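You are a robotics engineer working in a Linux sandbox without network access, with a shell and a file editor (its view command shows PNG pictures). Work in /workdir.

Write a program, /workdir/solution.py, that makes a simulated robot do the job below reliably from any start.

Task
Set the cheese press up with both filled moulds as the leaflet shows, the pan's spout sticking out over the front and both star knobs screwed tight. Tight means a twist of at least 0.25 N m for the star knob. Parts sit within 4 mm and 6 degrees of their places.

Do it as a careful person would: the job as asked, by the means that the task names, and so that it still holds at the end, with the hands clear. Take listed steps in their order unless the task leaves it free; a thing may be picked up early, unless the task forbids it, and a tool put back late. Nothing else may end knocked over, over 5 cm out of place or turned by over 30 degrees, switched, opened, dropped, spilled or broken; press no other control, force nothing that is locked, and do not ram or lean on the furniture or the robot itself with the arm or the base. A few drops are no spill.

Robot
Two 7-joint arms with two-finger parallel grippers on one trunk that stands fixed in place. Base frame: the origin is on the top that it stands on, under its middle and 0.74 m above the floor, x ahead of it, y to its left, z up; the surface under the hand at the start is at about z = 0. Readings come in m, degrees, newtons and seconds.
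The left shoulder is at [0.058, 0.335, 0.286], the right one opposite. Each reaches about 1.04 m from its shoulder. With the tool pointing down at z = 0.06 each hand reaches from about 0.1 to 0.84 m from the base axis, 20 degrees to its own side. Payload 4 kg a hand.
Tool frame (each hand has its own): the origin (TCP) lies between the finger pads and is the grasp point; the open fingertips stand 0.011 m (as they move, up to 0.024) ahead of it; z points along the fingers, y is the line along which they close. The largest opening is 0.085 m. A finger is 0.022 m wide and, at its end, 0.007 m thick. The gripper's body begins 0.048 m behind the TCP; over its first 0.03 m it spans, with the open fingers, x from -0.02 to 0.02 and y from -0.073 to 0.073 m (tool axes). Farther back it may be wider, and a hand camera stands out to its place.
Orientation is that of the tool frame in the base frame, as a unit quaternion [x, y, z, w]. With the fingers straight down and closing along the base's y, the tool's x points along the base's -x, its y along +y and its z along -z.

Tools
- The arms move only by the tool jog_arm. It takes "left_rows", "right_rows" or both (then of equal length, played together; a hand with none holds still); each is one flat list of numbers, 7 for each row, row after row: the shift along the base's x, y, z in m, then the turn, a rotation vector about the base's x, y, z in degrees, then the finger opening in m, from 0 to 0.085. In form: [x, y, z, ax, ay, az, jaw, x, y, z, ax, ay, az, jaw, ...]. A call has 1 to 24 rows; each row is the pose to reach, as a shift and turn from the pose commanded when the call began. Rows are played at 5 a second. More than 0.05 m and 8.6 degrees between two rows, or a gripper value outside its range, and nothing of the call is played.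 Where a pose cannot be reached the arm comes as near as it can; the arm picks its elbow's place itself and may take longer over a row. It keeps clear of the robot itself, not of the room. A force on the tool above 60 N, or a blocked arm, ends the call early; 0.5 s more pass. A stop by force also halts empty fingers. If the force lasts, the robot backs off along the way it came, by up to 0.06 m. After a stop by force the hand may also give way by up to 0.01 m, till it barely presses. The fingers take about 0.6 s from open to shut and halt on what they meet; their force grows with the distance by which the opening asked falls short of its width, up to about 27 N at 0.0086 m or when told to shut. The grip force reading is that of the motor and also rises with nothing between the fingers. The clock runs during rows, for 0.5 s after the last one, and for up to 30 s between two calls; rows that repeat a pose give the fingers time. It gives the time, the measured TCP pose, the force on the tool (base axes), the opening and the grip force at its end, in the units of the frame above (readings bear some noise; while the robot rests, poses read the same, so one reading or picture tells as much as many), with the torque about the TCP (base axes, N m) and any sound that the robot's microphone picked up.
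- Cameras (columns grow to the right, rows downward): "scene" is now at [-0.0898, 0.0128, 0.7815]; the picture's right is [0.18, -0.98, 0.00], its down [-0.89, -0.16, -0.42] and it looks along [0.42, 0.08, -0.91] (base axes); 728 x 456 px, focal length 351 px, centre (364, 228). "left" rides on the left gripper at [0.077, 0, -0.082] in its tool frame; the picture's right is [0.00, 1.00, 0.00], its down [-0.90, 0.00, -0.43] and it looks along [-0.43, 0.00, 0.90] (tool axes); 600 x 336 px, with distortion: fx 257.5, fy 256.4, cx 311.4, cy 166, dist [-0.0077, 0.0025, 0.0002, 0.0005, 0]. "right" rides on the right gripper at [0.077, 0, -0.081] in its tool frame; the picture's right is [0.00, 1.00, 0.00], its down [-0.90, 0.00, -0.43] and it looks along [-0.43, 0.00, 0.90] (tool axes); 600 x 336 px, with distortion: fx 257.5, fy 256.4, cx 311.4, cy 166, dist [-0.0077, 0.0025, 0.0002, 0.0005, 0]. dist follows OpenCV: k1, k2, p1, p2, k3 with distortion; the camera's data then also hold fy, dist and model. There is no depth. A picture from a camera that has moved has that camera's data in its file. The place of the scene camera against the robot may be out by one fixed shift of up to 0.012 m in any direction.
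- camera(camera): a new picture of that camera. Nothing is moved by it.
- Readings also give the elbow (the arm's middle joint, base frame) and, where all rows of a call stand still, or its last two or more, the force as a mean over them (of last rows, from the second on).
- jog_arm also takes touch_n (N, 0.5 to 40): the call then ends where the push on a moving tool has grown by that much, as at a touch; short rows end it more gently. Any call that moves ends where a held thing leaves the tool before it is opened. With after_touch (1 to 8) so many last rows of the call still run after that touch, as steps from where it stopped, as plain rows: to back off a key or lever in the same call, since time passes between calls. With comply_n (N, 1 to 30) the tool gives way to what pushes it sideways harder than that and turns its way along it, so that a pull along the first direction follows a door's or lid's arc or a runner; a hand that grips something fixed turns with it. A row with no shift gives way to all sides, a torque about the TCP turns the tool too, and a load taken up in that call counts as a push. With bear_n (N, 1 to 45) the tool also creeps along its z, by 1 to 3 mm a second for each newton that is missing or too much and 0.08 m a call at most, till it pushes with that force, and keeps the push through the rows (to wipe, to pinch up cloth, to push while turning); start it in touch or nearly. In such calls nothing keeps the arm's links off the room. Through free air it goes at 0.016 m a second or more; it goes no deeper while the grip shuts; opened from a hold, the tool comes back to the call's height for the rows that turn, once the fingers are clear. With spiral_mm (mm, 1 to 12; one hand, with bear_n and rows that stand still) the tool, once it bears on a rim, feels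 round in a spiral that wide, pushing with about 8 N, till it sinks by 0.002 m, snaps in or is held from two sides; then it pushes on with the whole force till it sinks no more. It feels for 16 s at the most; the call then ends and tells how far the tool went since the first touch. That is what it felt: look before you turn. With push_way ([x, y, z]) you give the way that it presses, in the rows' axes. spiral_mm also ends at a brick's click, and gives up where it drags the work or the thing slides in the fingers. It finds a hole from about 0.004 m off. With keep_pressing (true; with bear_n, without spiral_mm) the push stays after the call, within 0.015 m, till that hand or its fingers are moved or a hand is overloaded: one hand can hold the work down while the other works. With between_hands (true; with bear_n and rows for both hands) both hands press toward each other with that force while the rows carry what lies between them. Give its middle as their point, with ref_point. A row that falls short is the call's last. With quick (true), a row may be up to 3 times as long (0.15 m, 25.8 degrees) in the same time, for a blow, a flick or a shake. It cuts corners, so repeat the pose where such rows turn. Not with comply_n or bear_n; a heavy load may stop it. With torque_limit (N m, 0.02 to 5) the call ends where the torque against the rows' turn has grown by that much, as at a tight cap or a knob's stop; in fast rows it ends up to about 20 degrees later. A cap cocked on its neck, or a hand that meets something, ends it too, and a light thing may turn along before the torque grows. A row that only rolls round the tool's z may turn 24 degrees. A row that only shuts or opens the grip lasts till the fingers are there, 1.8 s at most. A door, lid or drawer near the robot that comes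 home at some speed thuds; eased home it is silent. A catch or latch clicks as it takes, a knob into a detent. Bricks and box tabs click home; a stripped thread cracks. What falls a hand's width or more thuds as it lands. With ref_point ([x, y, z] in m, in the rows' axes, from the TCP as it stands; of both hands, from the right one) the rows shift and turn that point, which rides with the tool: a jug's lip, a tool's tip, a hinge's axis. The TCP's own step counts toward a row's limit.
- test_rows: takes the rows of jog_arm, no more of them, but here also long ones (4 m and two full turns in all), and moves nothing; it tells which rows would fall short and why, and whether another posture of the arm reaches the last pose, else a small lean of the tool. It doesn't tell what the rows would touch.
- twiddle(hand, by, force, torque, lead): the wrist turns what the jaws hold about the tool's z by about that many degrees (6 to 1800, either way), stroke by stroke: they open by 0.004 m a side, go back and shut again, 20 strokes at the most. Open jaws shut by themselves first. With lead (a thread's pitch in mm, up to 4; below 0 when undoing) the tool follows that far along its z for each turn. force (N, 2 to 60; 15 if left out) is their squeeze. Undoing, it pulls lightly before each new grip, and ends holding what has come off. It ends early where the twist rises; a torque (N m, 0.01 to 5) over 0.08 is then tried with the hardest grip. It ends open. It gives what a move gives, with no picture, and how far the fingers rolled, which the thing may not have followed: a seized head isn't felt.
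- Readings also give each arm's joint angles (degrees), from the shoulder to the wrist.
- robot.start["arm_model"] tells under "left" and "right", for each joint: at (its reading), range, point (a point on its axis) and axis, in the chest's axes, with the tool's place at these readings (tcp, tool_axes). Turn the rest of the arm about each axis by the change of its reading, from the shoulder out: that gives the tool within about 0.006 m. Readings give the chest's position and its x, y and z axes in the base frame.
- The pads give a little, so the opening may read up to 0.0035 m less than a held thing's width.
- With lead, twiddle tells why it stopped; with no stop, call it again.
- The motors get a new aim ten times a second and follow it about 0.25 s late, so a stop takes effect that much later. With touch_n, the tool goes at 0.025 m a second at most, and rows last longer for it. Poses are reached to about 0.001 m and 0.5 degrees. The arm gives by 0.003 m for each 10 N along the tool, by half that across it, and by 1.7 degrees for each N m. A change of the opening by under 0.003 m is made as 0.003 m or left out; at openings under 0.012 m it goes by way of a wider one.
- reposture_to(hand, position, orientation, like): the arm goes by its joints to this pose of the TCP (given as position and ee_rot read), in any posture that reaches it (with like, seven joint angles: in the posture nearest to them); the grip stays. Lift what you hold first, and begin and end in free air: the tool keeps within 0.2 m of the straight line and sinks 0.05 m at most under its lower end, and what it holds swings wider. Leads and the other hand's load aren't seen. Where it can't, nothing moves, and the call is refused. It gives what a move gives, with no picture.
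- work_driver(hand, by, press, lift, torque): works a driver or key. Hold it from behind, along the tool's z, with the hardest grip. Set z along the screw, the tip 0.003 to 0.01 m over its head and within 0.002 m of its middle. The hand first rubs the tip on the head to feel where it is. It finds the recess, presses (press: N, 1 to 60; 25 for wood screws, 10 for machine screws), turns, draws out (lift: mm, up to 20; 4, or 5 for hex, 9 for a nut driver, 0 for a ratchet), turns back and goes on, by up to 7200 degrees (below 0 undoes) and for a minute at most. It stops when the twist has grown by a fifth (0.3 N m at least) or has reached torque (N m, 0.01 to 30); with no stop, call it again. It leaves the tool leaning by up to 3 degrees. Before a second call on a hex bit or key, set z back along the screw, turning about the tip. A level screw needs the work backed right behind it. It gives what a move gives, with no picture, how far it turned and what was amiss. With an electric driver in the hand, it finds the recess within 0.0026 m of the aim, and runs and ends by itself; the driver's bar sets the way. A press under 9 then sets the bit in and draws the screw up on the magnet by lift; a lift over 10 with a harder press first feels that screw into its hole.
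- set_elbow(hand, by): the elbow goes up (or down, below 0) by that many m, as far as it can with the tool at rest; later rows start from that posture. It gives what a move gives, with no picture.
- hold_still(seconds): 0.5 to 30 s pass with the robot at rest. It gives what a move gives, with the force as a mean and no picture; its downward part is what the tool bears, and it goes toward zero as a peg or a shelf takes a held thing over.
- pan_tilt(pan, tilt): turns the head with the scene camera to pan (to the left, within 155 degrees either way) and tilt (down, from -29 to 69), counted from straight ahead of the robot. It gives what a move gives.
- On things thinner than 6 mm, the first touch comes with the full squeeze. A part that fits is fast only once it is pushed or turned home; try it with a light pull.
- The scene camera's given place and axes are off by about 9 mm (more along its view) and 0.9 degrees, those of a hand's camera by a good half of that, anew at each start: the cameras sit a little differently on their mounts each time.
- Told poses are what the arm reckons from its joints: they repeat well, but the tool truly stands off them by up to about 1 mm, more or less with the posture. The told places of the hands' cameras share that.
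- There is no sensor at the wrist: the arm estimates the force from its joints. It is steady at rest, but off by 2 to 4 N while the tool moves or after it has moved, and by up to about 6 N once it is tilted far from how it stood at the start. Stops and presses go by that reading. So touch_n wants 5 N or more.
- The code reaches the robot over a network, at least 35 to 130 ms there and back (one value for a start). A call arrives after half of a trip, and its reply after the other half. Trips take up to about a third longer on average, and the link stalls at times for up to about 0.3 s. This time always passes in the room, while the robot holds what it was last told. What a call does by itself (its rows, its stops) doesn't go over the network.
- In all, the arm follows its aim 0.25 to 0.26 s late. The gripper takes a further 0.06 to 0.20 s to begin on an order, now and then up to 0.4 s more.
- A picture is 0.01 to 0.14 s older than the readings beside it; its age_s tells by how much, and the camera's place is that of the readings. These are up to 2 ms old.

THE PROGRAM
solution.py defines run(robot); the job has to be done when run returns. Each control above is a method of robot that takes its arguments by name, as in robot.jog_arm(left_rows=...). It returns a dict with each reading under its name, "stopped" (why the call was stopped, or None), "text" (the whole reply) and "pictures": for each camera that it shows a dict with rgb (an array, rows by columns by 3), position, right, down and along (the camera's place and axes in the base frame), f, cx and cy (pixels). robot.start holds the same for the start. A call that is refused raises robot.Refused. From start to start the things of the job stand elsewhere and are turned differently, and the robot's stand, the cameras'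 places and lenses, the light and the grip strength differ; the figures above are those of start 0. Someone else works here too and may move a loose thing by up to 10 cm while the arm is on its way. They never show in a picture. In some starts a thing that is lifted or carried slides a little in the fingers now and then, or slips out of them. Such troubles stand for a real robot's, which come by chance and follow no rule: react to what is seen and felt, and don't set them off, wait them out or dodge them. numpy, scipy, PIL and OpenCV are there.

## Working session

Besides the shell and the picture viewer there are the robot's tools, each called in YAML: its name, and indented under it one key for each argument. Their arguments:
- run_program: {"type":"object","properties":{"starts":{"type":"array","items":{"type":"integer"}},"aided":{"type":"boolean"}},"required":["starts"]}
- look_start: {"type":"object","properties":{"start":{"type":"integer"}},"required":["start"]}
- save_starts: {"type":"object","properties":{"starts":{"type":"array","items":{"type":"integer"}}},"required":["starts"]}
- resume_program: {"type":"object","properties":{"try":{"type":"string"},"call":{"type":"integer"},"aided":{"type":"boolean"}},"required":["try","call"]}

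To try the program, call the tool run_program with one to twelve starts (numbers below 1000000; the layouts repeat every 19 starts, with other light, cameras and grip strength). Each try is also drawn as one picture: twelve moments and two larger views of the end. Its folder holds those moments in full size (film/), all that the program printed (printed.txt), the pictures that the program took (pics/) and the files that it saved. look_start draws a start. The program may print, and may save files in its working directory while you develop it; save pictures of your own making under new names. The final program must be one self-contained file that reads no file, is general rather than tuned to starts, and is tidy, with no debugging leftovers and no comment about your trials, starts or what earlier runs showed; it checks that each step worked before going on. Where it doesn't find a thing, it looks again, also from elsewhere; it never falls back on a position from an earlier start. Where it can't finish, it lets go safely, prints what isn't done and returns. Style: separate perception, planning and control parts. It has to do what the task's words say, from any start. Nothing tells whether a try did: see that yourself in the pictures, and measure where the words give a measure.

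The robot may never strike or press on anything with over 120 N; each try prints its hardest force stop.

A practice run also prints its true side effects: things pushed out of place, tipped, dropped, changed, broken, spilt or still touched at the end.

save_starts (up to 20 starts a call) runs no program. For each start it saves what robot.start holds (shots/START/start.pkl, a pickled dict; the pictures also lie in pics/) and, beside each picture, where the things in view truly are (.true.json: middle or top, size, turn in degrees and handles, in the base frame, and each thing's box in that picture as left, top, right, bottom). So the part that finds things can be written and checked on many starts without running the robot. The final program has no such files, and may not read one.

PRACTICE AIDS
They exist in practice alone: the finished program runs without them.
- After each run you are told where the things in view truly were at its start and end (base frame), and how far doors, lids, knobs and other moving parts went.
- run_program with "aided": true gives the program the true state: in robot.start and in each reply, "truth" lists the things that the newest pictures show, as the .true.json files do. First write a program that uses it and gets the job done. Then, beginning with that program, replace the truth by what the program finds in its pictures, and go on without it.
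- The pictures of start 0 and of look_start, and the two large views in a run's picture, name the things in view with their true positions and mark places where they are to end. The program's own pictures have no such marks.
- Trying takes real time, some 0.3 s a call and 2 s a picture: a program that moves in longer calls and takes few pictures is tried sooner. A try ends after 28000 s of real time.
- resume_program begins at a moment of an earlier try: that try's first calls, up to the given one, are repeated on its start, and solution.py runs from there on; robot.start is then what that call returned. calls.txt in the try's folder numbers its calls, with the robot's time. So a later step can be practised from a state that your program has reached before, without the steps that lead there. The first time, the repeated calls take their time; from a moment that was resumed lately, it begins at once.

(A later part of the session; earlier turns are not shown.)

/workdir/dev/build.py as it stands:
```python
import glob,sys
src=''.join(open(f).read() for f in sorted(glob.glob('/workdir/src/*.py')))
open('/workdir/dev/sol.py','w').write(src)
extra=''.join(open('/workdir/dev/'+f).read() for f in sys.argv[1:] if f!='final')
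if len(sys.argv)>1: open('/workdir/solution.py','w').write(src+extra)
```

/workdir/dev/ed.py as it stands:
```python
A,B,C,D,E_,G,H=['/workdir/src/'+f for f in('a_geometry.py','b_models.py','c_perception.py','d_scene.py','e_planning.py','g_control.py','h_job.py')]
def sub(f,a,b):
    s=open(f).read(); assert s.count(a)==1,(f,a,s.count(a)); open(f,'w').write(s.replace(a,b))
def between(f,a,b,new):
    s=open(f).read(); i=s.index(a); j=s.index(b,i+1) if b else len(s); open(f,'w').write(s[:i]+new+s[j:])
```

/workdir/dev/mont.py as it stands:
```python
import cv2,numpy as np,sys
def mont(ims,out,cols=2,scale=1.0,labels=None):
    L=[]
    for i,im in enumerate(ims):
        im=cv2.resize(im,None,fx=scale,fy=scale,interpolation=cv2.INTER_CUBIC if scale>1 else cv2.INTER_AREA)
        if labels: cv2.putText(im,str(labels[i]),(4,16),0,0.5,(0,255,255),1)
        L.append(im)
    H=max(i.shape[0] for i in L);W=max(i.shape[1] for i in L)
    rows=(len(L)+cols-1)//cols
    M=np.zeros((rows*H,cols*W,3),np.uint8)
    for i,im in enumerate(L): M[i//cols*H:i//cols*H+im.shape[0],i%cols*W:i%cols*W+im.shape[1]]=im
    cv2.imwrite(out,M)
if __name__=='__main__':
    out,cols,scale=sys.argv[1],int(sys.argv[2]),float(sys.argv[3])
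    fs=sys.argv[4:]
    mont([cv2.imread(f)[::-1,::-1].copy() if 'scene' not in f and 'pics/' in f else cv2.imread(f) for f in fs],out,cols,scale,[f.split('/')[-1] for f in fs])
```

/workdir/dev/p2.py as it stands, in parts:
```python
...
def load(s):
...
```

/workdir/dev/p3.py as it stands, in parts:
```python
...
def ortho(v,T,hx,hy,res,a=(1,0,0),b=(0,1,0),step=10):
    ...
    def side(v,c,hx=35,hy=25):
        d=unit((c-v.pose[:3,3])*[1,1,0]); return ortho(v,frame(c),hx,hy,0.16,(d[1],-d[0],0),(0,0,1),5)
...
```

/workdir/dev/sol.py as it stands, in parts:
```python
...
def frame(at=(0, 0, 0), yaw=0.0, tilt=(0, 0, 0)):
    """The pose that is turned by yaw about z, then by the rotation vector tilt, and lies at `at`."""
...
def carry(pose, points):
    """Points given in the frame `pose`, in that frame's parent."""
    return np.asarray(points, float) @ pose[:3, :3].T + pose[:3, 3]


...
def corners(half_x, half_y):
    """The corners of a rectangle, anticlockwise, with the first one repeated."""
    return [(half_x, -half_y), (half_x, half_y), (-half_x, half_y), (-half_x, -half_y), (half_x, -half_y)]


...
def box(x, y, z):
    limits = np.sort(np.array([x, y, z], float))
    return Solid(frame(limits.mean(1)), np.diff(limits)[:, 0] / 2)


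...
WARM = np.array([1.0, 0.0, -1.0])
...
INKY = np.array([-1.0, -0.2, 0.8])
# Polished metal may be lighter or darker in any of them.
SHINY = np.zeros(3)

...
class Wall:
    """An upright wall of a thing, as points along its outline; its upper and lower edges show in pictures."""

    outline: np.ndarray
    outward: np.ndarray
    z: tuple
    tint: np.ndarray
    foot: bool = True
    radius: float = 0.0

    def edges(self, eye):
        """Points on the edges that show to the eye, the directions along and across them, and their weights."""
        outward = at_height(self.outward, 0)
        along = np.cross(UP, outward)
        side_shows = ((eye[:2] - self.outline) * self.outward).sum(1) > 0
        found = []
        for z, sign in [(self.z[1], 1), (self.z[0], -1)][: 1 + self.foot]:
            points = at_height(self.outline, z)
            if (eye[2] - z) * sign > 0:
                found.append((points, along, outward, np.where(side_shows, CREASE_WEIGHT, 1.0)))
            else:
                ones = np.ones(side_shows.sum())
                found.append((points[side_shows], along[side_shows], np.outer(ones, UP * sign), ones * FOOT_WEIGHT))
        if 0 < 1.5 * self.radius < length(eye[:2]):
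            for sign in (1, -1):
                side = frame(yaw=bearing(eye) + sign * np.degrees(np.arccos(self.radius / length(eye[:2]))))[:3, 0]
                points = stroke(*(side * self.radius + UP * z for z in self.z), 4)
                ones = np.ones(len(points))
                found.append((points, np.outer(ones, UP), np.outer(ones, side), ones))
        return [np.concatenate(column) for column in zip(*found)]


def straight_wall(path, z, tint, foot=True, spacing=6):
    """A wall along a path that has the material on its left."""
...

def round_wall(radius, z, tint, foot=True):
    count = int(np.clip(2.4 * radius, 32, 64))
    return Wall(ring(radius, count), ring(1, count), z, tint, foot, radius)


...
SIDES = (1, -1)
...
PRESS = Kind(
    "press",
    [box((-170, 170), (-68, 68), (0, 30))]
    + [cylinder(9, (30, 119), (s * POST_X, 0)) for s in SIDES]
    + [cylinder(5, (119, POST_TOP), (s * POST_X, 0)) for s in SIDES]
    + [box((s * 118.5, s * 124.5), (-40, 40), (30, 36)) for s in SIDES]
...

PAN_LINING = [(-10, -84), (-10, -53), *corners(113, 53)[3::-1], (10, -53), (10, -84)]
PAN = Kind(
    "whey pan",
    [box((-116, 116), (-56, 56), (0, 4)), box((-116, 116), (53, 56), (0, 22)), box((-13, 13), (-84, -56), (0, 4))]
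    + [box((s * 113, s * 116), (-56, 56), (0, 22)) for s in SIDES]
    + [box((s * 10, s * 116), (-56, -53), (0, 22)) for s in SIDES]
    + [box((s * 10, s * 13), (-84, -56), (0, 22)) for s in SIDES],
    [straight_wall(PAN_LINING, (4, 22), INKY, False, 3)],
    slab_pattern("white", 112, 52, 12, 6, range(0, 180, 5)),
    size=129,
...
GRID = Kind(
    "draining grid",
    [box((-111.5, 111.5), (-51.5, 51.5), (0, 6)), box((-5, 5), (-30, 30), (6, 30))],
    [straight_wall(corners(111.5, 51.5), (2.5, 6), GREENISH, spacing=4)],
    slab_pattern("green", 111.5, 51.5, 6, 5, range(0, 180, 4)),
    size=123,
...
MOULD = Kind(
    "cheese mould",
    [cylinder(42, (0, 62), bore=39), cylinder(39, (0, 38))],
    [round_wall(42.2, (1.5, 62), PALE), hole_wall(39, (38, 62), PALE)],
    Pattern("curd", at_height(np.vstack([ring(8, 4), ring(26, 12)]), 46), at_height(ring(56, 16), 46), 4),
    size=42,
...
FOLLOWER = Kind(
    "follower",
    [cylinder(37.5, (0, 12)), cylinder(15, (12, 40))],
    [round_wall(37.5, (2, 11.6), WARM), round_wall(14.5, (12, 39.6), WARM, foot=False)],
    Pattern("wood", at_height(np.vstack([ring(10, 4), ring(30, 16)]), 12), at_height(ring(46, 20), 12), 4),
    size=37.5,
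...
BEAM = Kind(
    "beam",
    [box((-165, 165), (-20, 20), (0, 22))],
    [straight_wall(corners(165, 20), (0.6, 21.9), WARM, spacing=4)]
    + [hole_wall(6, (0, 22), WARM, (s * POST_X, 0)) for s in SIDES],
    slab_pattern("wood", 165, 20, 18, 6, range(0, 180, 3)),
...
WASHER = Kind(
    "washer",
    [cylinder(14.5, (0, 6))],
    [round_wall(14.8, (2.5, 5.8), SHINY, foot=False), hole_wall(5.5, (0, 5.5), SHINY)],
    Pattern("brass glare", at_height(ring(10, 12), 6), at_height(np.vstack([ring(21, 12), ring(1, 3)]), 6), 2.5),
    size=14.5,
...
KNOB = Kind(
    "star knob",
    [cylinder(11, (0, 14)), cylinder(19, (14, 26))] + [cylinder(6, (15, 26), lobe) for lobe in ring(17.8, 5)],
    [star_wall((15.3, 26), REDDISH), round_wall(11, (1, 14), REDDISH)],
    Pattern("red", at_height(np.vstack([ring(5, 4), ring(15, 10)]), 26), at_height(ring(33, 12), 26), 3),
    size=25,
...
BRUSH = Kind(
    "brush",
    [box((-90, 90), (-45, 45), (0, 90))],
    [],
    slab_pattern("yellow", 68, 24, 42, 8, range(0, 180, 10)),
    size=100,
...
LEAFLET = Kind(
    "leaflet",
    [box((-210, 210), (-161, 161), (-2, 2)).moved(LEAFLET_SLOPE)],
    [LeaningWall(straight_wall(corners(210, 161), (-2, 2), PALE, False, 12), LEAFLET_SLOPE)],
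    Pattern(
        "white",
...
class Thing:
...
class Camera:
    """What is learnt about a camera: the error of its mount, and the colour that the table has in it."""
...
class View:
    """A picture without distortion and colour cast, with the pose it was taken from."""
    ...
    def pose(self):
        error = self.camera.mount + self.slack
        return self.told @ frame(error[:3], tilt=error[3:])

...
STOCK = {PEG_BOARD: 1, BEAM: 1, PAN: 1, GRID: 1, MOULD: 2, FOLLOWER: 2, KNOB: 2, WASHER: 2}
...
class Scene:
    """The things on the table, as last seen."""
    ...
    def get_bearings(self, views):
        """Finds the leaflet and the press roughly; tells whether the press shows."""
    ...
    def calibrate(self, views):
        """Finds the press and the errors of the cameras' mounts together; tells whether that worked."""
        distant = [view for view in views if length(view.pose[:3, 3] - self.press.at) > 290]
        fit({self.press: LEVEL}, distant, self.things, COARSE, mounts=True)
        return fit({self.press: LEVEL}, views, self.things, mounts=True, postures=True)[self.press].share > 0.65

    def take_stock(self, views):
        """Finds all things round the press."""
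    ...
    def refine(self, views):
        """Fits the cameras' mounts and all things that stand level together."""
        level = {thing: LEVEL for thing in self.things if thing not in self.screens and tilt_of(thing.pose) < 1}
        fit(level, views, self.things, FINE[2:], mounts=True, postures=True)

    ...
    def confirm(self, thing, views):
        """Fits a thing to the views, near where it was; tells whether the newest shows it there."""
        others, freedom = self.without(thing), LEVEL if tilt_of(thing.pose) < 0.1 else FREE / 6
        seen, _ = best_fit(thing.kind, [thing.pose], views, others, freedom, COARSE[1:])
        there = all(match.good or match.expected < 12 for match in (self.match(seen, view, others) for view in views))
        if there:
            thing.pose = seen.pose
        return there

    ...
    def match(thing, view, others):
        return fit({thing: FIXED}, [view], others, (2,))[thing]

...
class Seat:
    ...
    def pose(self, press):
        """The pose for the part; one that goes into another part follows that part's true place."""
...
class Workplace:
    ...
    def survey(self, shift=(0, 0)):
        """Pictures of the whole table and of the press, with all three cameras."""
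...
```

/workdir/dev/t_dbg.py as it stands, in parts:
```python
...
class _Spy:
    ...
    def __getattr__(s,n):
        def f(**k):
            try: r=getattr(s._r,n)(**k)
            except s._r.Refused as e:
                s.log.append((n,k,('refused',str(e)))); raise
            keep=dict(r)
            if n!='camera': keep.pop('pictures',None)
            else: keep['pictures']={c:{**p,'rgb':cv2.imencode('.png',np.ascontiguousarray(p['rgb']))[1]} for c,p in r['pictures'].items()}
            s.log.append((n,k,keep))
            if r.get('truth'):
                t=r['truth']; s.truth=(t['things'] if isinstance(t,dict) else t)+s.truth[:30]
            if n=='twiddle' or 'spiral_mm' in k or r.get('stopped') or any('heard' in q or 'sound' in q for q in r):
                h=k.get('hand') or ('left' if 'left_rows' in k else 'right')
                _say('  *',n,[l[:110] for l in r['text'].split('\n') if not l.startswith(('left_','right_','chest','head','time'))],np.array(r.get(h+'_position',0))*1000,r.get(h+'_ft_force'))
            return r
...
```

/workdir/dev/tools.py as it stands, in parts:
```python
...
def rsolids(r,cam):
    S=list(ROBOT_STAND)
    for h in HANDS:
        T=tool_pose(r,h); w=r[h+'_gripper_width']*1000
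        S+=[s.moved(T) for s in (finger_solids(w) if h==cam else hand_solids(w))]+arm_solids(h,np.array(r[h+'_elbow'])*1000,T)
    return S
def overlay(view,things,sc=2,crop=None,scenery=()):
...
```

run_program:
  starts: [0]
  aided: true

```text
start 0: the program ran to its end; ended at 603 s after 503 calls; force stops 0; side effects: none; picture: runs/013_start0/film.png
truly, at the start (base frame, m): whey pan middle [0.25, 0.357, 0.011], turned -96.0 degrees; draining grid middle [0.419, 0.244, 0.015], turned -91.0 degrees; filled cheese mould middle [0.102, -0.147, 0.031], turned -96.0 degrees; wooden follower middle [0.47, -0.324, 0.02], turned -178.0 degrees; thick washer middle [0.47, 0.037, 0.003], turned -53.0 degrees; filled cheese mould middle [0.181, -0.385, 0.031], turned -87.0 degrees; wooden follower middle [0.291, -0.262, 0.02], turned -80.0 degrees; thick washer middle [0.396, 0.064, 0.003], turned 69.0 degrees; press beam middle [0.597, 0.243, 0.011], turned 105.0 degrees; star knob middle [0.464, -0.07, 0.022], turned -90.0 degrees; star knob middle [0.434, -0.14, 0.022], turned -85.0 degrees; leaflet middle [0.636, -0.192, 0.133], turned -87.0 degrees
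truly, at the end (base frame, m): whey pan middle [0.25, -0.001, 0.041], turned -90.0 degrees; draining grid middle [0.265, -0.001, 0.049], turned -90.0 degrees; filled cheese mould middle [0.266, 0.056, 0.071], turned -68.0 degrees; wooden follower middle [0.47, -0.324, 0.02], turned -178.0 degrees; thick washer middle [0.47, 0.037, 0.003], turned -53.0 degrees; filled cheese mould middle [0.265, -0.057, 0.071], turned -74.0 degrees; wooden follower middle [0.291, -0.262, 0.02], turned -80.0 degrees; thick washer middle [0.396, 0.064, 0.003], turned 69.0 degrees; press beam middle [0.597, 0.243, 0.011], turned 105.0 degrees; star knob middle [0.464, -0.07, 0.022], turned -90.0 degrees; star knob middle [0.434, -0.14, 0.022], turned -85.0 degrees
[105] whey pan: the whey pan slipped out of the right hand
[283] follower: it is not where it was
[314] follower: it is not where it was
[345] follower: it is not where it was
[376] follower: it is not where it was
[407] follower: it is not where it was
[438] follower: it is not where it was
[469] follower: it is not where it was
[500] follower: it is not where it was
[500] Giving up: it is not where it was
[504] Not done: follower, follower, beam, washer, washer, star knob, star knob
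cpu 77 calls 504
```

```bash
cd /workdir && cut -c1-260 runs/013_start0/trace.txt | sed -n '14,75p'
```

```text
[82] plan whey pan (264.6,355.9,0.0) y-95.9 t0.0 right lean 12 open 24 cost 0.75 t 106.4
[91]  confirm whey pan True (264.3,356.0,0.0) y-95.9 t0.0 ['0.84/111'] err[0.3 0.4 0. ] tilt 0.0/0
[96]  confirm whey pan True (264.6,359.1,0.0) y-95.9 t0.0 ['0.81/112', '0.84/75'] err[0.7 3.5 0. ] tilt 0.0/0
[102]  lower left 0.5 [-0.   0.4] [ 1.8  1.7 -1.1]
[103]  take 2.8 [ 54.   70.2 -41.4  49.6  41.3  59.4  -2.1]
[105]   * jog_arm ["right joints allow a turn about the tool's z of: [210.0, -190.0]", 'stopped in row 5 (right hand): the held thing left the tool; the commanded pose is now the measured one'] [303.7 329.6  79.8] [0.0, 1.5, -2.0]
[105] >> whey pan: the whey pan slipped out of the right hand
[125]  find whey pan (266.1,354.7,0.0) y-96.0 t0.0
[125] plan whey pan (266.1,354.7,0.0) y-96.0 t0.0 right lean 12 open 24 cost 0.73 t 184.6
[134]  confirm whey pan True (265.7,355.2,0.0) y-96.0 t0.0 ['0.84/111'] err[-0.2  0.7  0. ] tilt 0.0/0
[138]  confirm whey pan True (266.3,358.3,0.0) y-96.0 t0.0 ['0.80/112', '0.85/75'] err[0.3 3.8 0. ] tilt 0.0/0
[144]  lower left -0.3 [-0.3 -0.4] [1.5 0.8 2.5]
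[145]  take 2.8 [ 54.   70.  -41.1  50.   41.3  59.1  -2.3]
[152]  held True (264.7,-3.1,50.8) y-89.8 t0.3 ['0.69/51', '0.95/111'] err[ 0.6 -0.1 -0.2] tilt 0.3/1 slack [-0.2 -0.   0. ]
[156]  lower left 0.5 [ 0.7 -0.1] [ 2.3  1.1 -1.8]
[162]  confirm whey pan True (264.3,-0.8,30.0) y-90.4 t0.0 ['0.82/101', '0.93/117'] err[0.3 0.3 0. ] tilt 0.0/0
[162] >> whey pan: done
[162] plan draining grid (419.3,243.4,0.0) y89.4 t0.0 left lean 0 open 26 cost 0.17 t 232.1
[171]  confirm draining grid True (419.3,243.6,0.0) y89.3 t0.0 ['0.96/150'] err[ 0.3 -0.4  0. ] tilt 0.0/0
[176]  confirm draining grid True (419.3,243.6,0.0) y89.3 t0.0 ['0.96/150', '0.90/128'] err[ 0.3 -0.4  0. ] tilt 0.0/0
[182]  lower left 0.3 [-0.   0.5] [-2.8 -2.3  1.1]
[183]  take 10.0 [  1.1  36.3 -17.1 120.   22.7  27.2 -34.8]
[189]  held True (263.9,-0.8,67.6) y89.6 t0.5 ['0.76/105', '0.93/112'] err[-1.2  0.3 -0.4] tilt 0.5/0 slack [0.1 0.3 0.5]
[193]  lower left -0.1 [ 0.  -0.1] [-0.1 -1.6  1.8]
[199]  confirm draining grid True (264.8,-0.8,34.0) y89.6 t0.0 ['0.88/88', '0.93/84'] err[-0.2  0.2  0. ] tilt 0.0/0
[199] >> draining grid: done
[199] plan cheese mould (101.1,-147.8,0.0) y0.0 t0.0 left lean 0 open 22 cost 1.03 t 277.3
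[207]  confirm cheese mould True (101.4,-147.4,0.0) y0.0 t0.0 ['0.93/123'] err[-0.6 -0.4  0. ] tilt 0.0/0
[212]  confirm cheese mould True (101.7,-147.4,0.0) y0.0 t0.0 ['0.92/123', '0.88/103'] err[-0.3 -0.4  0. ] tilt 0.0/0
[218]  lower left -0.8 [ 0.  -0.1] [-1.1 -1.5  2.2]
[219]  take 4.0 [ 57.4  45.3 -36.4  97.9  33.8  48.7 -33.9]
[225]  held True (265.6,56.4,57.1) y29.8 t0.9 ['0.86/78', '0.89/102'] err[-0.8  0.1  0.1] tilt 0.9/1 slack [0.6 0.5 0.1]
[229]  lower left -0.2 [-0.5 -0.1] [-0.3 -2.5 -0.5]
[235]  confirm cheese mould True (265.7,55.9,40.0) y29.8 t0.0 ['0.94/112', '0.92/126'] err[-0.3 -0.1  0. ] tilt 0.0/0
[235] >> cheese mould: done
[235] plan cheese mould (180.7,-386.4,0.0) y0.0 t0.0 left lean 12 open 22 cost 1.2 t 313.7
[240]  confirm cheese mould True (180.9,-385.3,0.0) y0.0 t0.0 ['0.93/109'] err[-0.1 -0.3  0. ] tilt 0.0/0
[245]  confirm cheese mould True (181.0,-385.2,0.0) y0.0 t0.0 ['0.93/109', '0.89/102'] err[ 0.  -0.2  0. ] tilt 0.0/0
[251]  lower left -0.5 [-0.4 -0.5] [ 0.1 -3.9  2.4]
[252]  take 4.8 [ 65.3  64.6 -34.9  51.3  37.3  61.  -19.8]
[258]  held True (264.7,-56.3,62.1) y14.8 t0.9 ['0.91/75', '0.91/106'] err[-0.2  0.1  0.1] tilt 0.9/1 slack [ 0.3 -0.   0. ]
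[262]  lower left -0.4 [ 0.3 -0.5] [-1.  -2.9  0.9]
[268]  confirm cheese mould True (264.9,-56.9,40.0) y14.8 t0.0 ['0.90/108', '0.93/120'] err[-0.1  0.1  0. ] tilt 0.0/0
[268] >> cheese mould: done
[268] plan follower (470.0,-325.2,0.0) y0.0 t0.0 right lean 0 open 38 cost 1.61 t 349.4
[278]  confirm follower True (469.7,-324.3,0.0) y0.0 t0.0 ['0.65/100'] err[-0.3 -0.3  0. ] tilt 0.0/0
[283]  confirm follower False (469.7,-324.3,0.0) y0.0 t0.0 ['0.65/100', '0.48/86'] err[-0.3 -0.3  0. ] tilt 0.0/0
[283] >> follower: it is not where it was
[301]  find follower (469.4,-324.5,0.0) y0.0 t0.0
[301] plan follower (469.4,-324.5,0.0) y0.0 t0.0 right lean 0 open 38 cost 1.61 t 387.3
[309]  confirm follower True (469.6,-324.5,0.0) y0.0 t0.0 ['0.66/100'] err[-0.4 -0.5  0. ] tilt 0.0/0
[314]  confirm follower False (469.6,-324.5,0.0) y0.0 t0.0 ['0.66/100', '0.48/86'] err[-0.4 -0.5  0. ] tilt 0.0/0
[314] >> follower: it is not where it was
[332]  find follower (469.0,-324.5,0.0) y0.0 t0.0
[332] plan follower (469.0,-324.5,0.0) y0.0 t0.0 right lean 0 open 38 cost 1.61 t 419.4
[340]  confirm follower True (469.6,-324.4,0.0) y0.0 t0.0 ['0.66/100'] err[-0.4 -0.4  0. ] tilt 0.0/0
[345]  confirm follower False (469.6,-324.4,0.0) y0.0 t0.0 ['0.66/100', '0.48/86'] err[-0.4 -0.4  0. ] tilt 0.0/0
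[345] >> follower: it is not where it was
[363]  find follower (469.2,-324.6,0.0) y0.0 t0.0
[363] plan follower (469.2,-324.6,0.0) y0.0 t0.0 right lean 0 open 38 cost 1.61 t 451.8
[371]  confirm follower True (469.5,-324.5,0.0) y0.0 t0.0 ['0.67/100'] err[-0.5 -0.5  0. ] tilt 0.0/0
[376]  confirm follower False (469.5,-324.5,0.0) y0.0 t0.0 ['0.67/100', '0.48/85'] err[-0.5 -0.5  0. ] tilt 0.0/0
```

View /workdir/runs/013_start0/film.png

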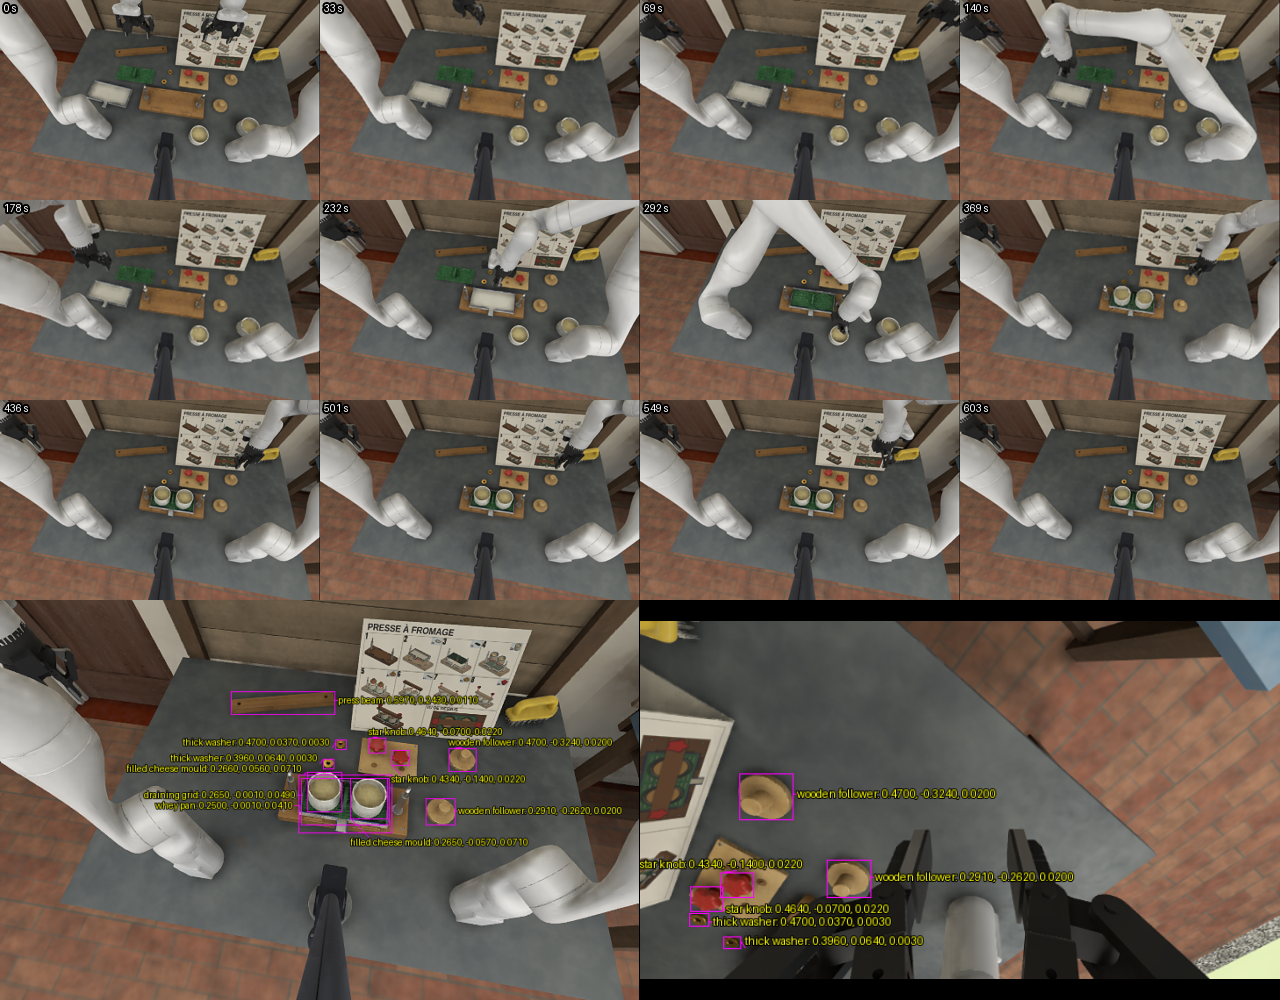

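```bash
cd /workdir && cat > dev/rp.py <<'E'
"""Offline helpers on the log of a run: views by call number, with the calibration redone from the survey."""
from tools import *
import glob,os
NAMES={'whey pan':PAN,'draining grid':GRID,'filled cheese mould':MOULD,'wooden follower':FOLLOWER,'thick washer':WASHER,'press beam':BEAM,'star knob':KNOB,'leaflet':LEAFLET}
MID={PAN:(0,-14,11),GRID:(0,0,15),MOULD:(0,0,31),FOLLOWER:(0,0,20),WASHER:(0,0,3),BEAM:(0,0,11),KNOB:(0,0,14),LEAFLET:(0,0,133)}
KN={k.name:k for k in (*STOCK,PRESS,BRUSH,LEAFLET)}
class Run:
    def __init__(s,name,calib=True):
        s.dir=sorted(glob.glob(f'/workdir/runs/{name}'))[-1]; s.L=pickle.load(open(s.dir+'/log.pkl','rb'))
        s.cams={c:Camera() for c in ('scene','left','right')}
        s.pics=[i+1 for i,(n,k,r) in enumerate(s.L) if n=='camera']
        s.survey=[s.view(i) for i in s.pics[1:18]]
        if calib:
            f=s.dir+'/calib.pkl'; s.S=Scene()
            if not os.path.exists(f):
                s.S.get_bearings(s.survey[:1]); s.S.calibrate(s.survey); s.S.take_stock(s.survey); s.S.refine(s.survey)
                pickle.dump(([(t.kind.name,t.pose) for t in s.S.things],{c:k.mount for c,k in s.cams.items()}),open(f,'wb'))
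            T,M=pickle.load(open(f,'rb')); s.S.things=[Thing(KN[n],p) for n,p in T]; s.S.press=s.S.things[0]
            for c in M: s.cams[c].mount=M[c]
    def at(s,i): return max(p for p in s.pics if p<=i)
    def rd(s,i): return next(r for n,k,r in s.L[:i][::-1] if isinstance(r,dict) and 'left_position' in r)
    def view(s,i):
        i=s.at(i); n,k,r=s.L[i-1]; c=k['camera']; p=dict(r['pictures'][c]); p['rgb']=cv2.imdecode(p['rgb'],1)
        v=View(s.cams[c],p,rsolids(s.rd(i),c)); v.name=c; v.i=i; v.raw=p['rgb'][:,:,::-1].copy(); return v
    def truth(s,i):
        t=s.L[s.at(i)-1][2].get('truth',[]); return t['things'] if isinstance(t,dict) else t
    def things(s,i):
        "upright things of the truth in that picture"
        out=[]
        for x in s.truth(i):
            k=NAMES.get(x['name'])
            if k and k is not LEAFLET:
                R=frame(yaw=x['yaw']); out.append(Thing(k,frame(np.array(x['centre'])*1000-carry(R,MID[k])+(carry(R,(0,2,0)) if k is KNOB else 0),x['yaw'])))
        return out
if __name__=='__main__':
    R=Run(sys.argv[1],False); cols=int(sys.argv[2]); sc=float(sys.argv[3]); ims=[];lab=[]
    for a in sys.argv[4:]:
        for i in ([p for p in R.pics if int(a.split('-')[0])<=p<=int(a.split('-')[1])] if '-' in a else [int(a)]):
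            v=R.view(i); ims.append(v.raw[:336,64:664].copy() if v.name=='scene' else v.raw); lab.append(f'{v.i} {v.name}')
    mont(ims,'/workdir/v/a.png',cols,sc,lab)
E
cat > /tmp/a.py <<'E'
import sys; sys.path.insert(0,'/workdir/dev')
from rp import *
R=Run('013_start0'); ims=[]
for i,K in ((91,PAN),(96,PAN),(278,FOLLOWER),(283,FOLLOWER)):
    v=R.view(i); T=[t for t in R.things(i) if t.kind is K]; ims.append(overlay(v,T,1.4))
mont(ims,'/workdir/v/a.png',2)
E
python dev/build.py; python /tmp/a.py
```

```text
(no output)
```

View /workdir/v/a.png

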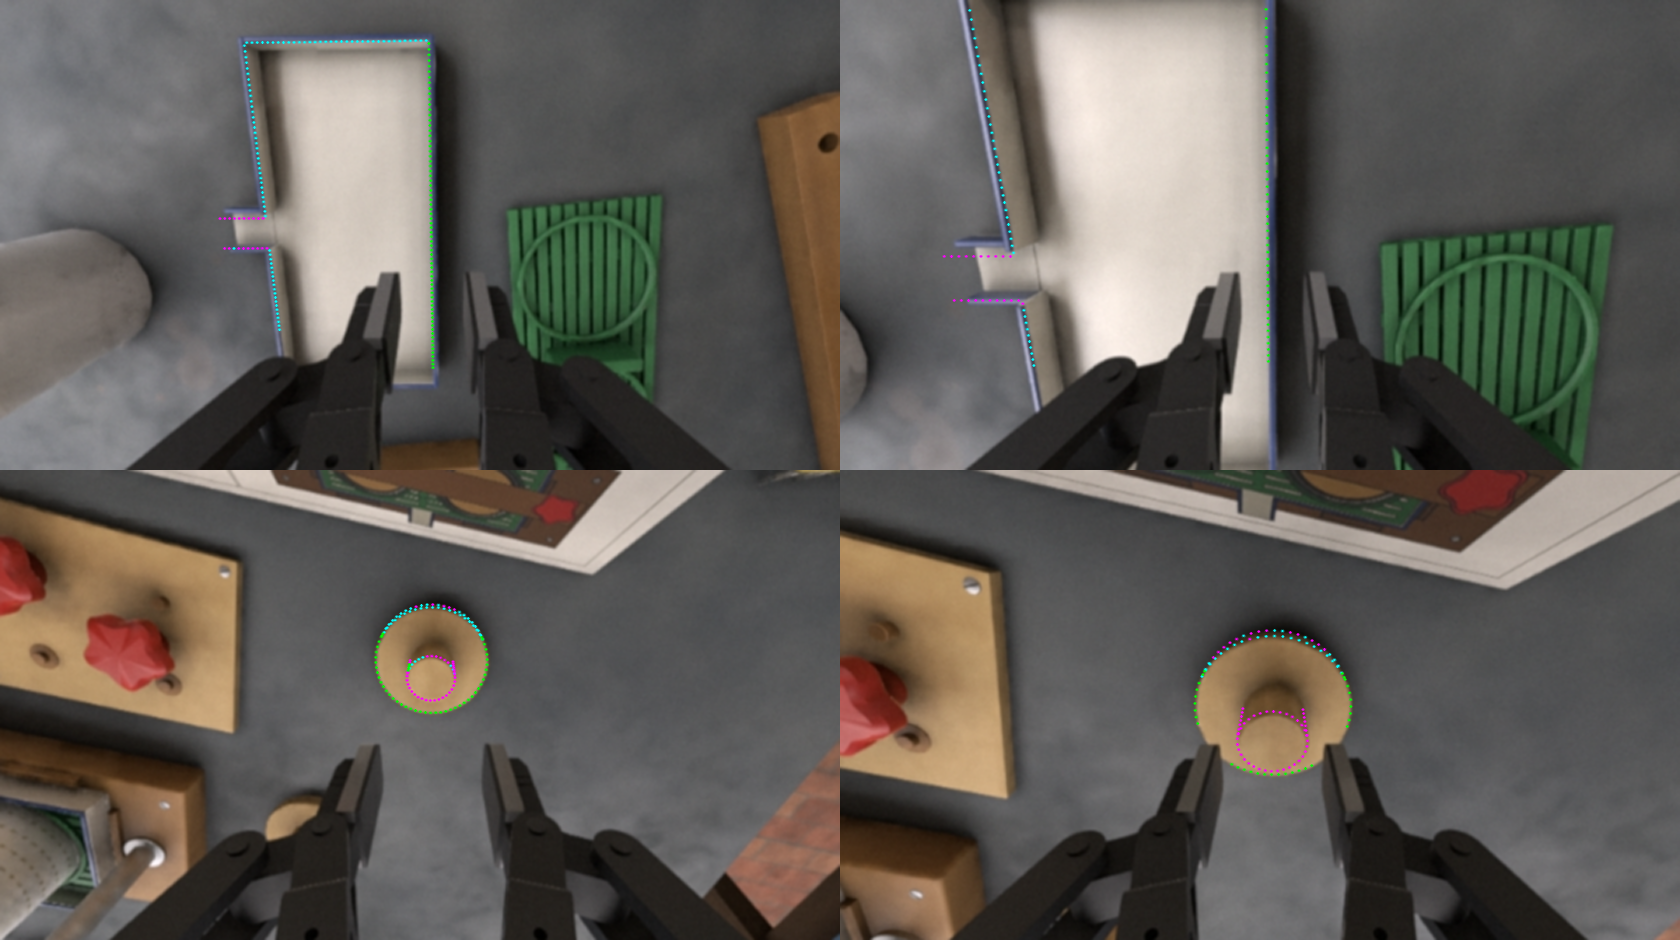

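```bash
cd /workdir && cat > /tmp/a.py <<'E'
import sys; sys.path.insert(0,'/workdir/dev')
from rp import *
from p3 import ortho
R=Run('013_start0'); ims=[]
for i in (91,96,151):
    v=R.view(i); T=[t for t in R.things(i) if t.kind is PAN][0]
    ims.append(ortho(v,T.pose@frame((0,-66,22)),30,30,0.12,step=5))
mont(ims,'/workdir/v/a.png',3)
E
python /tmp/a.py
```

```text
(no output)
```

View /workdir/v/a.png

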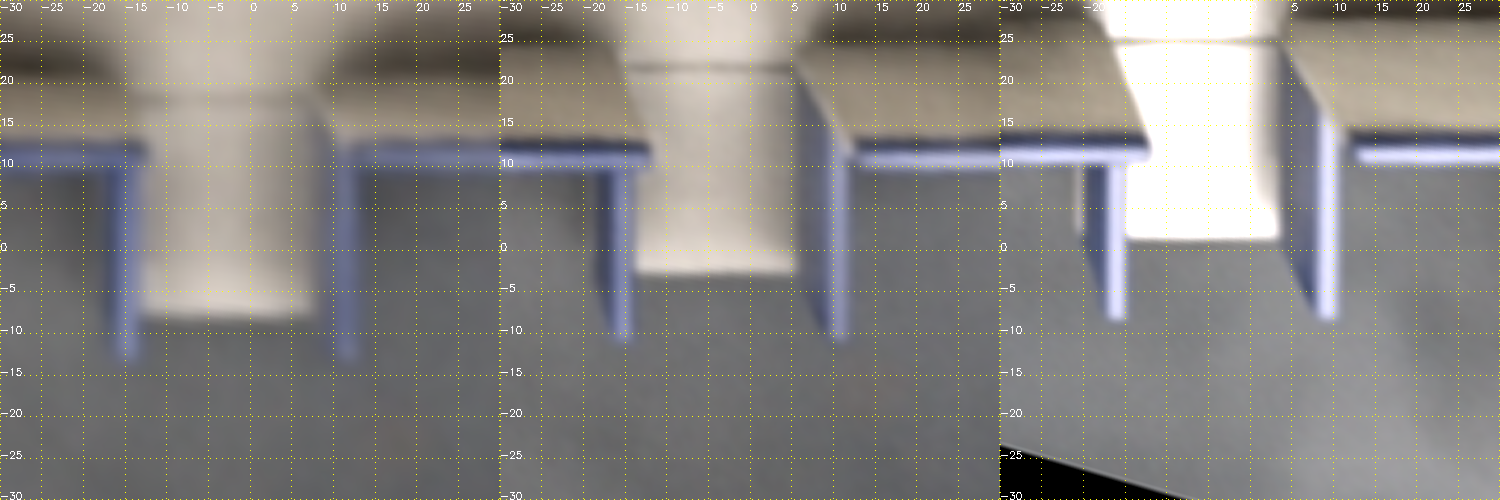

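```bash
cd /workdir && python - <<'E'
import sys; sys.path.insert(0,'dev')
from ed import *
sub(B,"PAN_LINING = [(-10, -84), (-10, -53), *corners(113, 53)[3::-1], (10, -53), (10, -84)]","PAN_LINING = [(-12, -53), *corners(113, 53)[3::-1], (12, -53)]")
sub(B,"box((-13, 13), (-84, -56), (0, 4))]","box((-14, 14), (-84, -56), (0, 4))]")
sub(B,"[box((s * 10, s * 116), (-56, -53), (0, 22))","[box((s * 12, s * 116), (-56, -53), (0, 22))")
sub(B,"[box((s * 10, s * 13), (-84, -56), (0, 22))","[box((s * 12, s * 14), (-84, -56), (0, 11))")
sub(B,"[straight_wall(PAN_LINING, (4, 22), INKY, False, 3)],","""[straight_wall(PAN_LINING, (4, 22), INKY, False, 3)]
    + [straight_wall([(s * 12, -70 + s * 13), (s * 12, -70 - s * 13)], (4, 11), INKY, False, 3) for s in SIDES],""")
sub(B,'''    radius: float = 0.0

    def edges''','''    radius: float = 0.0
    weight: float = 1.0

    def edges''')
sub(B,'''        return [np.concatenate(column) for column in zip(*found)]
''','''        points, along, across, weights = (np.concatenate(column) for column in zip(*found))
        return points, along, across, weights * self.weight
''')
sub(B,'''def round_wall(radius, z, tint, foot=True):''','''def round_wall(radius, z, tint, foot=True, weight=1.0):''')
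sub(B,"z, tint, foot, radius)","z, tint, foot, radius, weight)")
sub(B,"round_wall(14.5, (12, 39.6), WARM, foot=False)","round_wall(14.7, (12, 39.6), SHINY, foot=False, weight=0.3)")
sub(B,"# Polished metal may be lighter or darker in any of them.\nSHINY","# For edges that may be lighter on either side.\nSHINY")
s=open(B).read().replace('SHINY','ANY_TINT'); open(B,'w').write(s)
sub(D,"all(match.good or match.expected < 12 for","all(match.share > 0.4 or match.expected < 12 for")
sub('dev/t_dbg.py',"if not l.startswith(('left_','right_','chest','head','time'))]","if not l.startswith(('left_','right_','chest','head','time','left joints','right joints'))]")
E
python dev/build.py t_dbg.py
```

```text
(no output)
```

run_program:
  starts: [0]
  aided: true

```text
start 0: the program ran to its end; ended at 917 s after 564 calls; force stops 0; side effects: none; picture: runs/014_start0/film.png
truly, at the start (base frame, m): whey pan middle [0.25, 0.357, 0.011], turned -96.0 degrees; draining grid middle [0.419, 0.244, 0.015], turned -91.0 degrees; filled cheese mould middle [0.102, -0.147, 0.031], turned -96.0 degrees; wooden follower middle [0.47, -0.324, 0.02], turned -178.0 degrees; thick washer middle [0.47, 0.037, 0.003], turned -53.0 degrees; filled cheese mould middle [0.181, -0.385, 0.031], turned -87.0 degrees; wooden follower middle [0.291, -0.262, 0.02], turned -80.0 degrees; thick washer middle [0.396, 0.064, 0.003], turned 69.0 degrees; press beam middle [0.597, 0.243, 0.011], turned 105.0 degrees; star knob middle [0.464, -0.07, 0.022], turned -90.0 degrees; star knob middle [0.434, -0.14, 0.022], turned -85.0 degrees; leaflet middle [0.636, -0.192, 0.133], turned -87.0 degrees
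truly, at the end (base frame, m): whey pan middle [0.251, 0.001, 0.041], turned -90.0 degrees; draining grid middle [0.266, 0.001, 0.049], turned -90.0 degrees; filled cheese mould middle [0.266, 0.056, 0.071], turned -67.0 degrees; wooden follower middle [0.266, 0.056, 0.098], turned -118.0 degrees; thick washer middle [0.265, 0.139, 0.144], turned -67.0 degrees; filled cheese mould middle [0.266, -0.055, 0.071], turned -74.0 degrees; wooden follower middle [0.266, -0.054, 0.098], turned -49.0 degrees; press beam middle [0.265, -0.001, 0.13], turned 90.0 degrees; star knob middle [0.464, -0.07, 0.022], turned -90.0 degrees; star knob middle [0.265, -0.142, 0.16], turned 0.0 degrees
[133] draining grid: it is not where it was
[398] washer: the washer slipped out of the right hand
[536] star knob: screwing was stopped: the grip shut on nothing
[541] star knob: screwing was stopped: the jaws are shut, and hold nothing
[545] star knob: screwing was stopped: the jaws are shut, and hold nothing
[548] star knob: screwing was stopped: the jaws are shut, and hold nothing
[550] star knob: screwing was stopped: the jaws are shut, and hold nothing
[554] star knob: screwing was stopped: the jaws are shut, and hold nothing
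[558] star knob: screwing was stopped: the jaws are shut, and hold nothing
[562] star knob: screwing was stopped: the jaws are shut, and hold nothing
[562] Giving up: screwing was stopped: the jaws are shut, and hold nothing
[565] Not done: star knob, star knob
cpu 84 calls 565
```

```bash
cd /workdir && cut -c1-230 runs/014_start0/trace.txt | sed -n '22,32p;58,135p'
```

```text
[117] >> whey pan: done
[117] plan draining grid (419.3,243.3,0.0) y89.4 t0.0 left lean 0 open 26 cost 0.17 t 175.2
[128]  confirm draining grid True (419.5,243.4,0.0) y89.3 t0.0 ['0.96/150'] err[ 0.5 -0.6  0. ] tilt 0.0/0
[133]  confirm draining grid False (419.5,243.4,0.0) y89.3 t0.0 ['0.96/150', '0.01/130'] err[-61.5  25.4   0. ] tilt 0.0/0
[133] >> draining grid: it is not where it was
[151]  find draining grid (481.1,218.4,0.0) y88.6 t0.0
[151] plan draining grid (481.1,218.4,0.0) y88.6 t0.0 left lean 0 open 26 cost 0.17 t 216.5
[159]  confirm draining grid True (481.0,218.3,0.0) y88.6 t0.0 ['0.96/150'] err[-0.   0.3  0. ] tilt 0.0/0
[162]  confirm draining grid True (480.8,218.3,0.0) y88.6 t0.0 ['0.96/150', '0.93/129'] err[-0.2  0.3  0. ] tilt 0.0/0
[168]  lower left -0.8 [-1.   0.7] [-2.3 -2.3  3.8]
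[169]  take 10.0 [ 12.9  39.2  -2.7 108.6   3.6  31.9 -16.5]
[276]  lower left 0.6 [-0.  -0.3] [0.9 0.9 1.4]
[277]  take 29.6 [-12.6  38.4 -18.5 112.8  21.4  31.9   9.4]
[284]  held True (264.1,57.9,118.1) y60.1 t0.4 ['0.74/38', '0.74/34'] err[-0.9  0.1  0.1] tilt 0.4/1 slack [-0.6  0.  -0.1]
[288]  lower left 0.2 [ 0.1 -0.1] [3.6 0.8 1. ]
[294]  confirm follower True (264.2,56.3,78.0) y60.2 t0.0 ['0.62/58', '0.74/23'] err[-1.8  0.3  0. ] tilt 0.0/0
[294] >> follower: done
[294] plan follower (290.5,-262.2,0.0) y0.0 t0.0 right lean -12 open 38 cost 1.85 t 374.6
[301]  confirm follower True (290.6,-261.4,0.0) y0.0 t0.0 ['0.73/73'] err[-0.4  0.6  0. ] tilt 0.0/0
[306]  confirm follower True (290.8,-261.5,0.0) y0.0 t0.0 ['0.72/73', '0.83/60'] err[-0.2  0.5  0. ] tilt 0.0/0
[312]  lower left -0.9 [ 0.1 -0.6] [ 1.3 -0.1 -0.2]
[313]  take 29.6 [  7.4  32.7 -19.8 132.4  28.7  31.2  -6.9]
[319]  held True (265.1,-55.1,119.3) y30.2 t0.2 ['0.59/35', '0.73/36'] err[-0.9 -0.1  0.3] tilt 0.2/0 slack [-0.7  0.6 -0.2]
[323]  lower left 0.1 [0.2 0.3] [2.9 2.3 0.8]
[329]  confirm follower True (266.1,-53.4,78.0) y30.0 t0.0 ['0.67/49', '0.76/23'] err[0.1 0.6 0. ] tilt 0.0/0
[329] >> follower: done
[329] plan beam (597.9,243.1,0.0) y105.2 t0.0 left lean 0 open 56 cost 0.17 t 411.9
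[340]  confirm beam True (597.3,243.7,0.0) y105.2 t0.0 ['0.96/154'] err[0.3 0.7 0. ] tilt 0.0/0
[345]  confirm beam True (597.3,243.7,0.0) y105.2 t0.0 ['0.96/154', '0.94/94'] err[0.3 0.7 0. ] tilt 0.0/0
[351]  lower left 0.9 [ 0.5 -0.2] [-0.9 -2.   3.6]
[352]  take 40.0 [ -6.6  53.5 -27.8  84.4  29.1  49.3  43.9]
[364]  held True (264.5,0.7,171.4) y89.7 t0.1 ['0.63/45', '0.72/158', '0.79/71'] err[-0.5  0.7  0.4] tilt 0.1/0 slack [ 0.3 -0.2 -0.1]
[368]  lower left 0.5 [0.3 0.2] [ 0.1 -2.2  2.1]
[374]  confirm beam True (264.7,-0.2,119.0) y90.1 t0.0 ['0.94/138', '0.81/165'] err[-0.3  0.8  0. ] tilt 0.0/0
[374] >> beam: done
[374] plan washer (395.6,63.9,0.0) y-0.3 t0.0 right lean 0 open 42 cost 0.04 t 468.2
[384]  confirm washer True (395.5,63.9,0.0) y-0.3 t0.0 ['0.86/37'] err[-0.5 -0.1  0. ] tilt 0.0/0
[389]  confirm washer True (395.6,63.7,0.0) y-0.3 t0.0 ['0.86/37', '0.83/37'] err[-0.4 -0.3  0. ] tilt 0.0/0
[395]  lower left 0.7 [-0.1  0.2] [0.9 0.2 0.8]
[396]  take 30.0 [ 45.   47.8  -7.3  90.8   8.1  42.1 -26.4]
[398]   * jog_arm ['stopped in row 6 (right hand): the held thing left the tool; the commanded pose is now the measured one'] [389.   41.4  89.4] [0.9, 0.8, -0.4]
[398] >> washer: the washer slipped out of the right hand
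[419]  find washer (394.2,60.0,0.0) y1.3 t0.0
[419] plan washer (394.2,60.0,0.0) y1.3 t0.0 right lean 0 open 42 cost 0.04 t 526.6
[430]  confirm washer True (394.4,59.7,0.0) y1.3 t0.0 ['0.86/36'] err[ 0.4 -0.3  0. ] tilt 0.0/0
[435]  confirm washer True (394.2,59.5,0.0) y1.3 t0.0 ['0.86/36', '0.86/37'] err[ 0.2 -0.5  0. ] tilt 0.0/0
[441]  lower left 0.2 [ 0.6 -0.1] [ 1.8 -0.6 -0.8]
[442]  take 29.2 [ 31.8  51.1 -29.4  91.8  32.6  45.4 -58.9]
[448]  held True (262.8,-140.7,171.6) y-0.0 t0.3 ['0.67/25', '0.59/11'] err[-1.2 -0.7  0.6] tilt 0.3/1 slack [-0.2  0.7  0.1]
[452]  lower left 0.1 [0.6 0. ] [ 1.4  0.6 -0.3]
[458]  confirm washer True (265.2,-140.1,141.0) y-0.1 t0.0 ['0.85/34', '0.52/26'] err[-0.8 -0.1  0. ] tilt 0.0/0
[458] >> washer: done
[458] plan washer (469.9,37.2,0.0) y-0.6 t0.0 left lean 0 open 42 cost 0.02 t 576.6
[467]  confirm washer True (469.9,37.3,0.0) y-0.6 t0.0 ['0.86/36'] err[-0.1  0.3  0. ] tilt 0.0/0
[472]  confirm washer True (469.7,37.4,0.0) y-0.6 t0.0 ['0.86/36', '0.83/36'] err[-0.3  0.4  0. ] tilt 0.0/0
[478]  lower left -0.1 [-0.3  0.2] [-1.9 -2.   1.6]
[479]  take 29.6 [ 18.5  50.  -27.9  93.8  31.   43.9 -15. ]
[485]  held True (264.9,140.1,172.2) y-14.9 t0.2 ['0.78/24', '0.00/0'] err[-1.1  0.1  0.2] tilt 0.2/0 slack [0.5 0.5 0.1]
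[489]  lower left 0.1 [-0.3 -0.3] [-1.9 -2.4  1.2]
[495]  confirm washer True (264.4,139.5,141.0) y-15.1 t0.0 ['0.41/30', '0.68/28'] err[-0.6  0.5  0. ] tilt 0.0/0
[495] >> washer: done
[495] plan star knob (435.3,-140.5,8.0) y41.3 t0.0 right lean 0 open 60 cost 0.19 t 620.9
[504]  confirm star knob True (435.5,-139.8,8.0) y41.3 t0.0 ['0.80/54'] err[1.5 0.2 0. ] tilt 0.0/0
[509]  confirm star knob True (435.5,-139.7,8.0) y41.3 t0.0 ['0.80/54', '0.71/54'] err[1.5 0.3 0. ] tilt 0.0/0
[515]  lower left -0.3 [-0.2  0.5] [2.  1.5 0.9]
[516]  take 46.0 [  7.7  41.5 -28.  110.3  31.4  36.2  39.5]
[522]  held True (267.0,-143.8,164.5) y76.0 t3.0 ['0.70/42', '0.40/10'] err[ 1.3 -0.5 -2.5] tilt 3.0/1 slack [-0.1 -0.2  0.6]
[524]   * jog_arm ['stopped in row 2 (right hand): the force on the tool changed by as much as was asked; the commanded pose now l'] [ 262.7 -140.1  193.8] [0.5, 0.9, 1.6]
[524]  lower left 2.5 [ 0.  -0.8] [0.5 0.9 1.6]
[527]   * jog_arm ['stopped in row 3 (right hand): the force on the tool changed by as much as was asked; the commanded pose now l'] [ 266.  -140.3  193. ] [0.2, 1.5, 0.8]
[528]  fast True (264.8,-140.2,152.0) y-98.9 t1.1
[533]   * twiddle ['fingers rolled: 720.0', 'strokes: 5'] [ 265.6 -138.8  192.2] [1.8, 2.0, 0.4]
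[534]   * twiddle ['fingers rolled: 720.0', 'strokes: 5'] [ 265.9 -139.3  191.3] [1.8, 1.0, 0.0]
[535]   * twiddle ['fingers rolled: 550.0', 'strokes: 7', 'stopped: the twist at the wrist rose to the torque asked for'] [ 262.4 -137.6  192.9] [2.1, 1.3, 0.2]
[536]   * twiddle ['fingers rolled: 0.0', 'strokes: 1', 'stopped: the grip shut on nothing'] [ 261.8 -137.2  198.2] [0.5, 0.5, -0.7]
[536] >> star knob: screwing was stopped: the grip shut on nothing
[541]   * twiddle ['fingers rolled: 0.0', 'strokes: 0', 'stopped: the jaws are shut, and hold nothing'] [ 264.9 -140.6  240.1] [1.4, 1.0, -1.4]
[541] >> star knob: screwing was stopped: the jaws are shut, and hold nothing
[545]   * twiddle ['fingers rolled: 0.0', 'strokes: 0', 'stopped: the jaws are shut, and hold nothing'] [ 265.1 -139.5  240. ] [0.8, 1.0, 0.4]
[545] >> star knob: screwing was stopped: the jaws are shut, and hold nothing
[548]   * twiddle ['fingers rolled: 0.0', 'strokes: 0', 'stopped: the jaws are shut, and hold nothing'] [ 264.9 -140.3  239.8] [1.2, -1.0, -1.1]
[548] >> star knob: screwing was stopped: the jaws are shut, and hold nothing
[550]   * twiddle ['fingers rolled: 0.0', 'strokes: 0', 'stopped: the jaws are shut, and hold nothing'] [ 264.9 -140.3  239.8] [0.9, -0.9, -0.8]
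[550] >> star knob: screwing was stopped: the jaws are shut, and hold nothing
[554]   * twiddle ['fingers rolled: 0.0', 'strokes: 0', 'stopped: the jaws are shut, and hold nothing'] [ 264.8 -140.5  239.9] [0.2, 0.6, 1.7]
[554] >> star knob: screwing was stopped: the jaws are shut, and hold nothing
[558]   * twiddle ['fingers rolled: 0.0', 'strokes: 0', 'stopped: the jaws are shut, and hold nothing'] [ 264.9 -140.4  239.7] [0.0, -0.1, -0.9]
[558] >> star knob: screwing was stopped: the jaws are shut, and hold nothing
[562]   * twiddle ['fingers rolled: 0.0', 'strokes: 0', 'stopped: the jaws are shut, and hold nothing'] [ 264.8 -140.7  239.8] [1.7, 0.3, -1.3]
```

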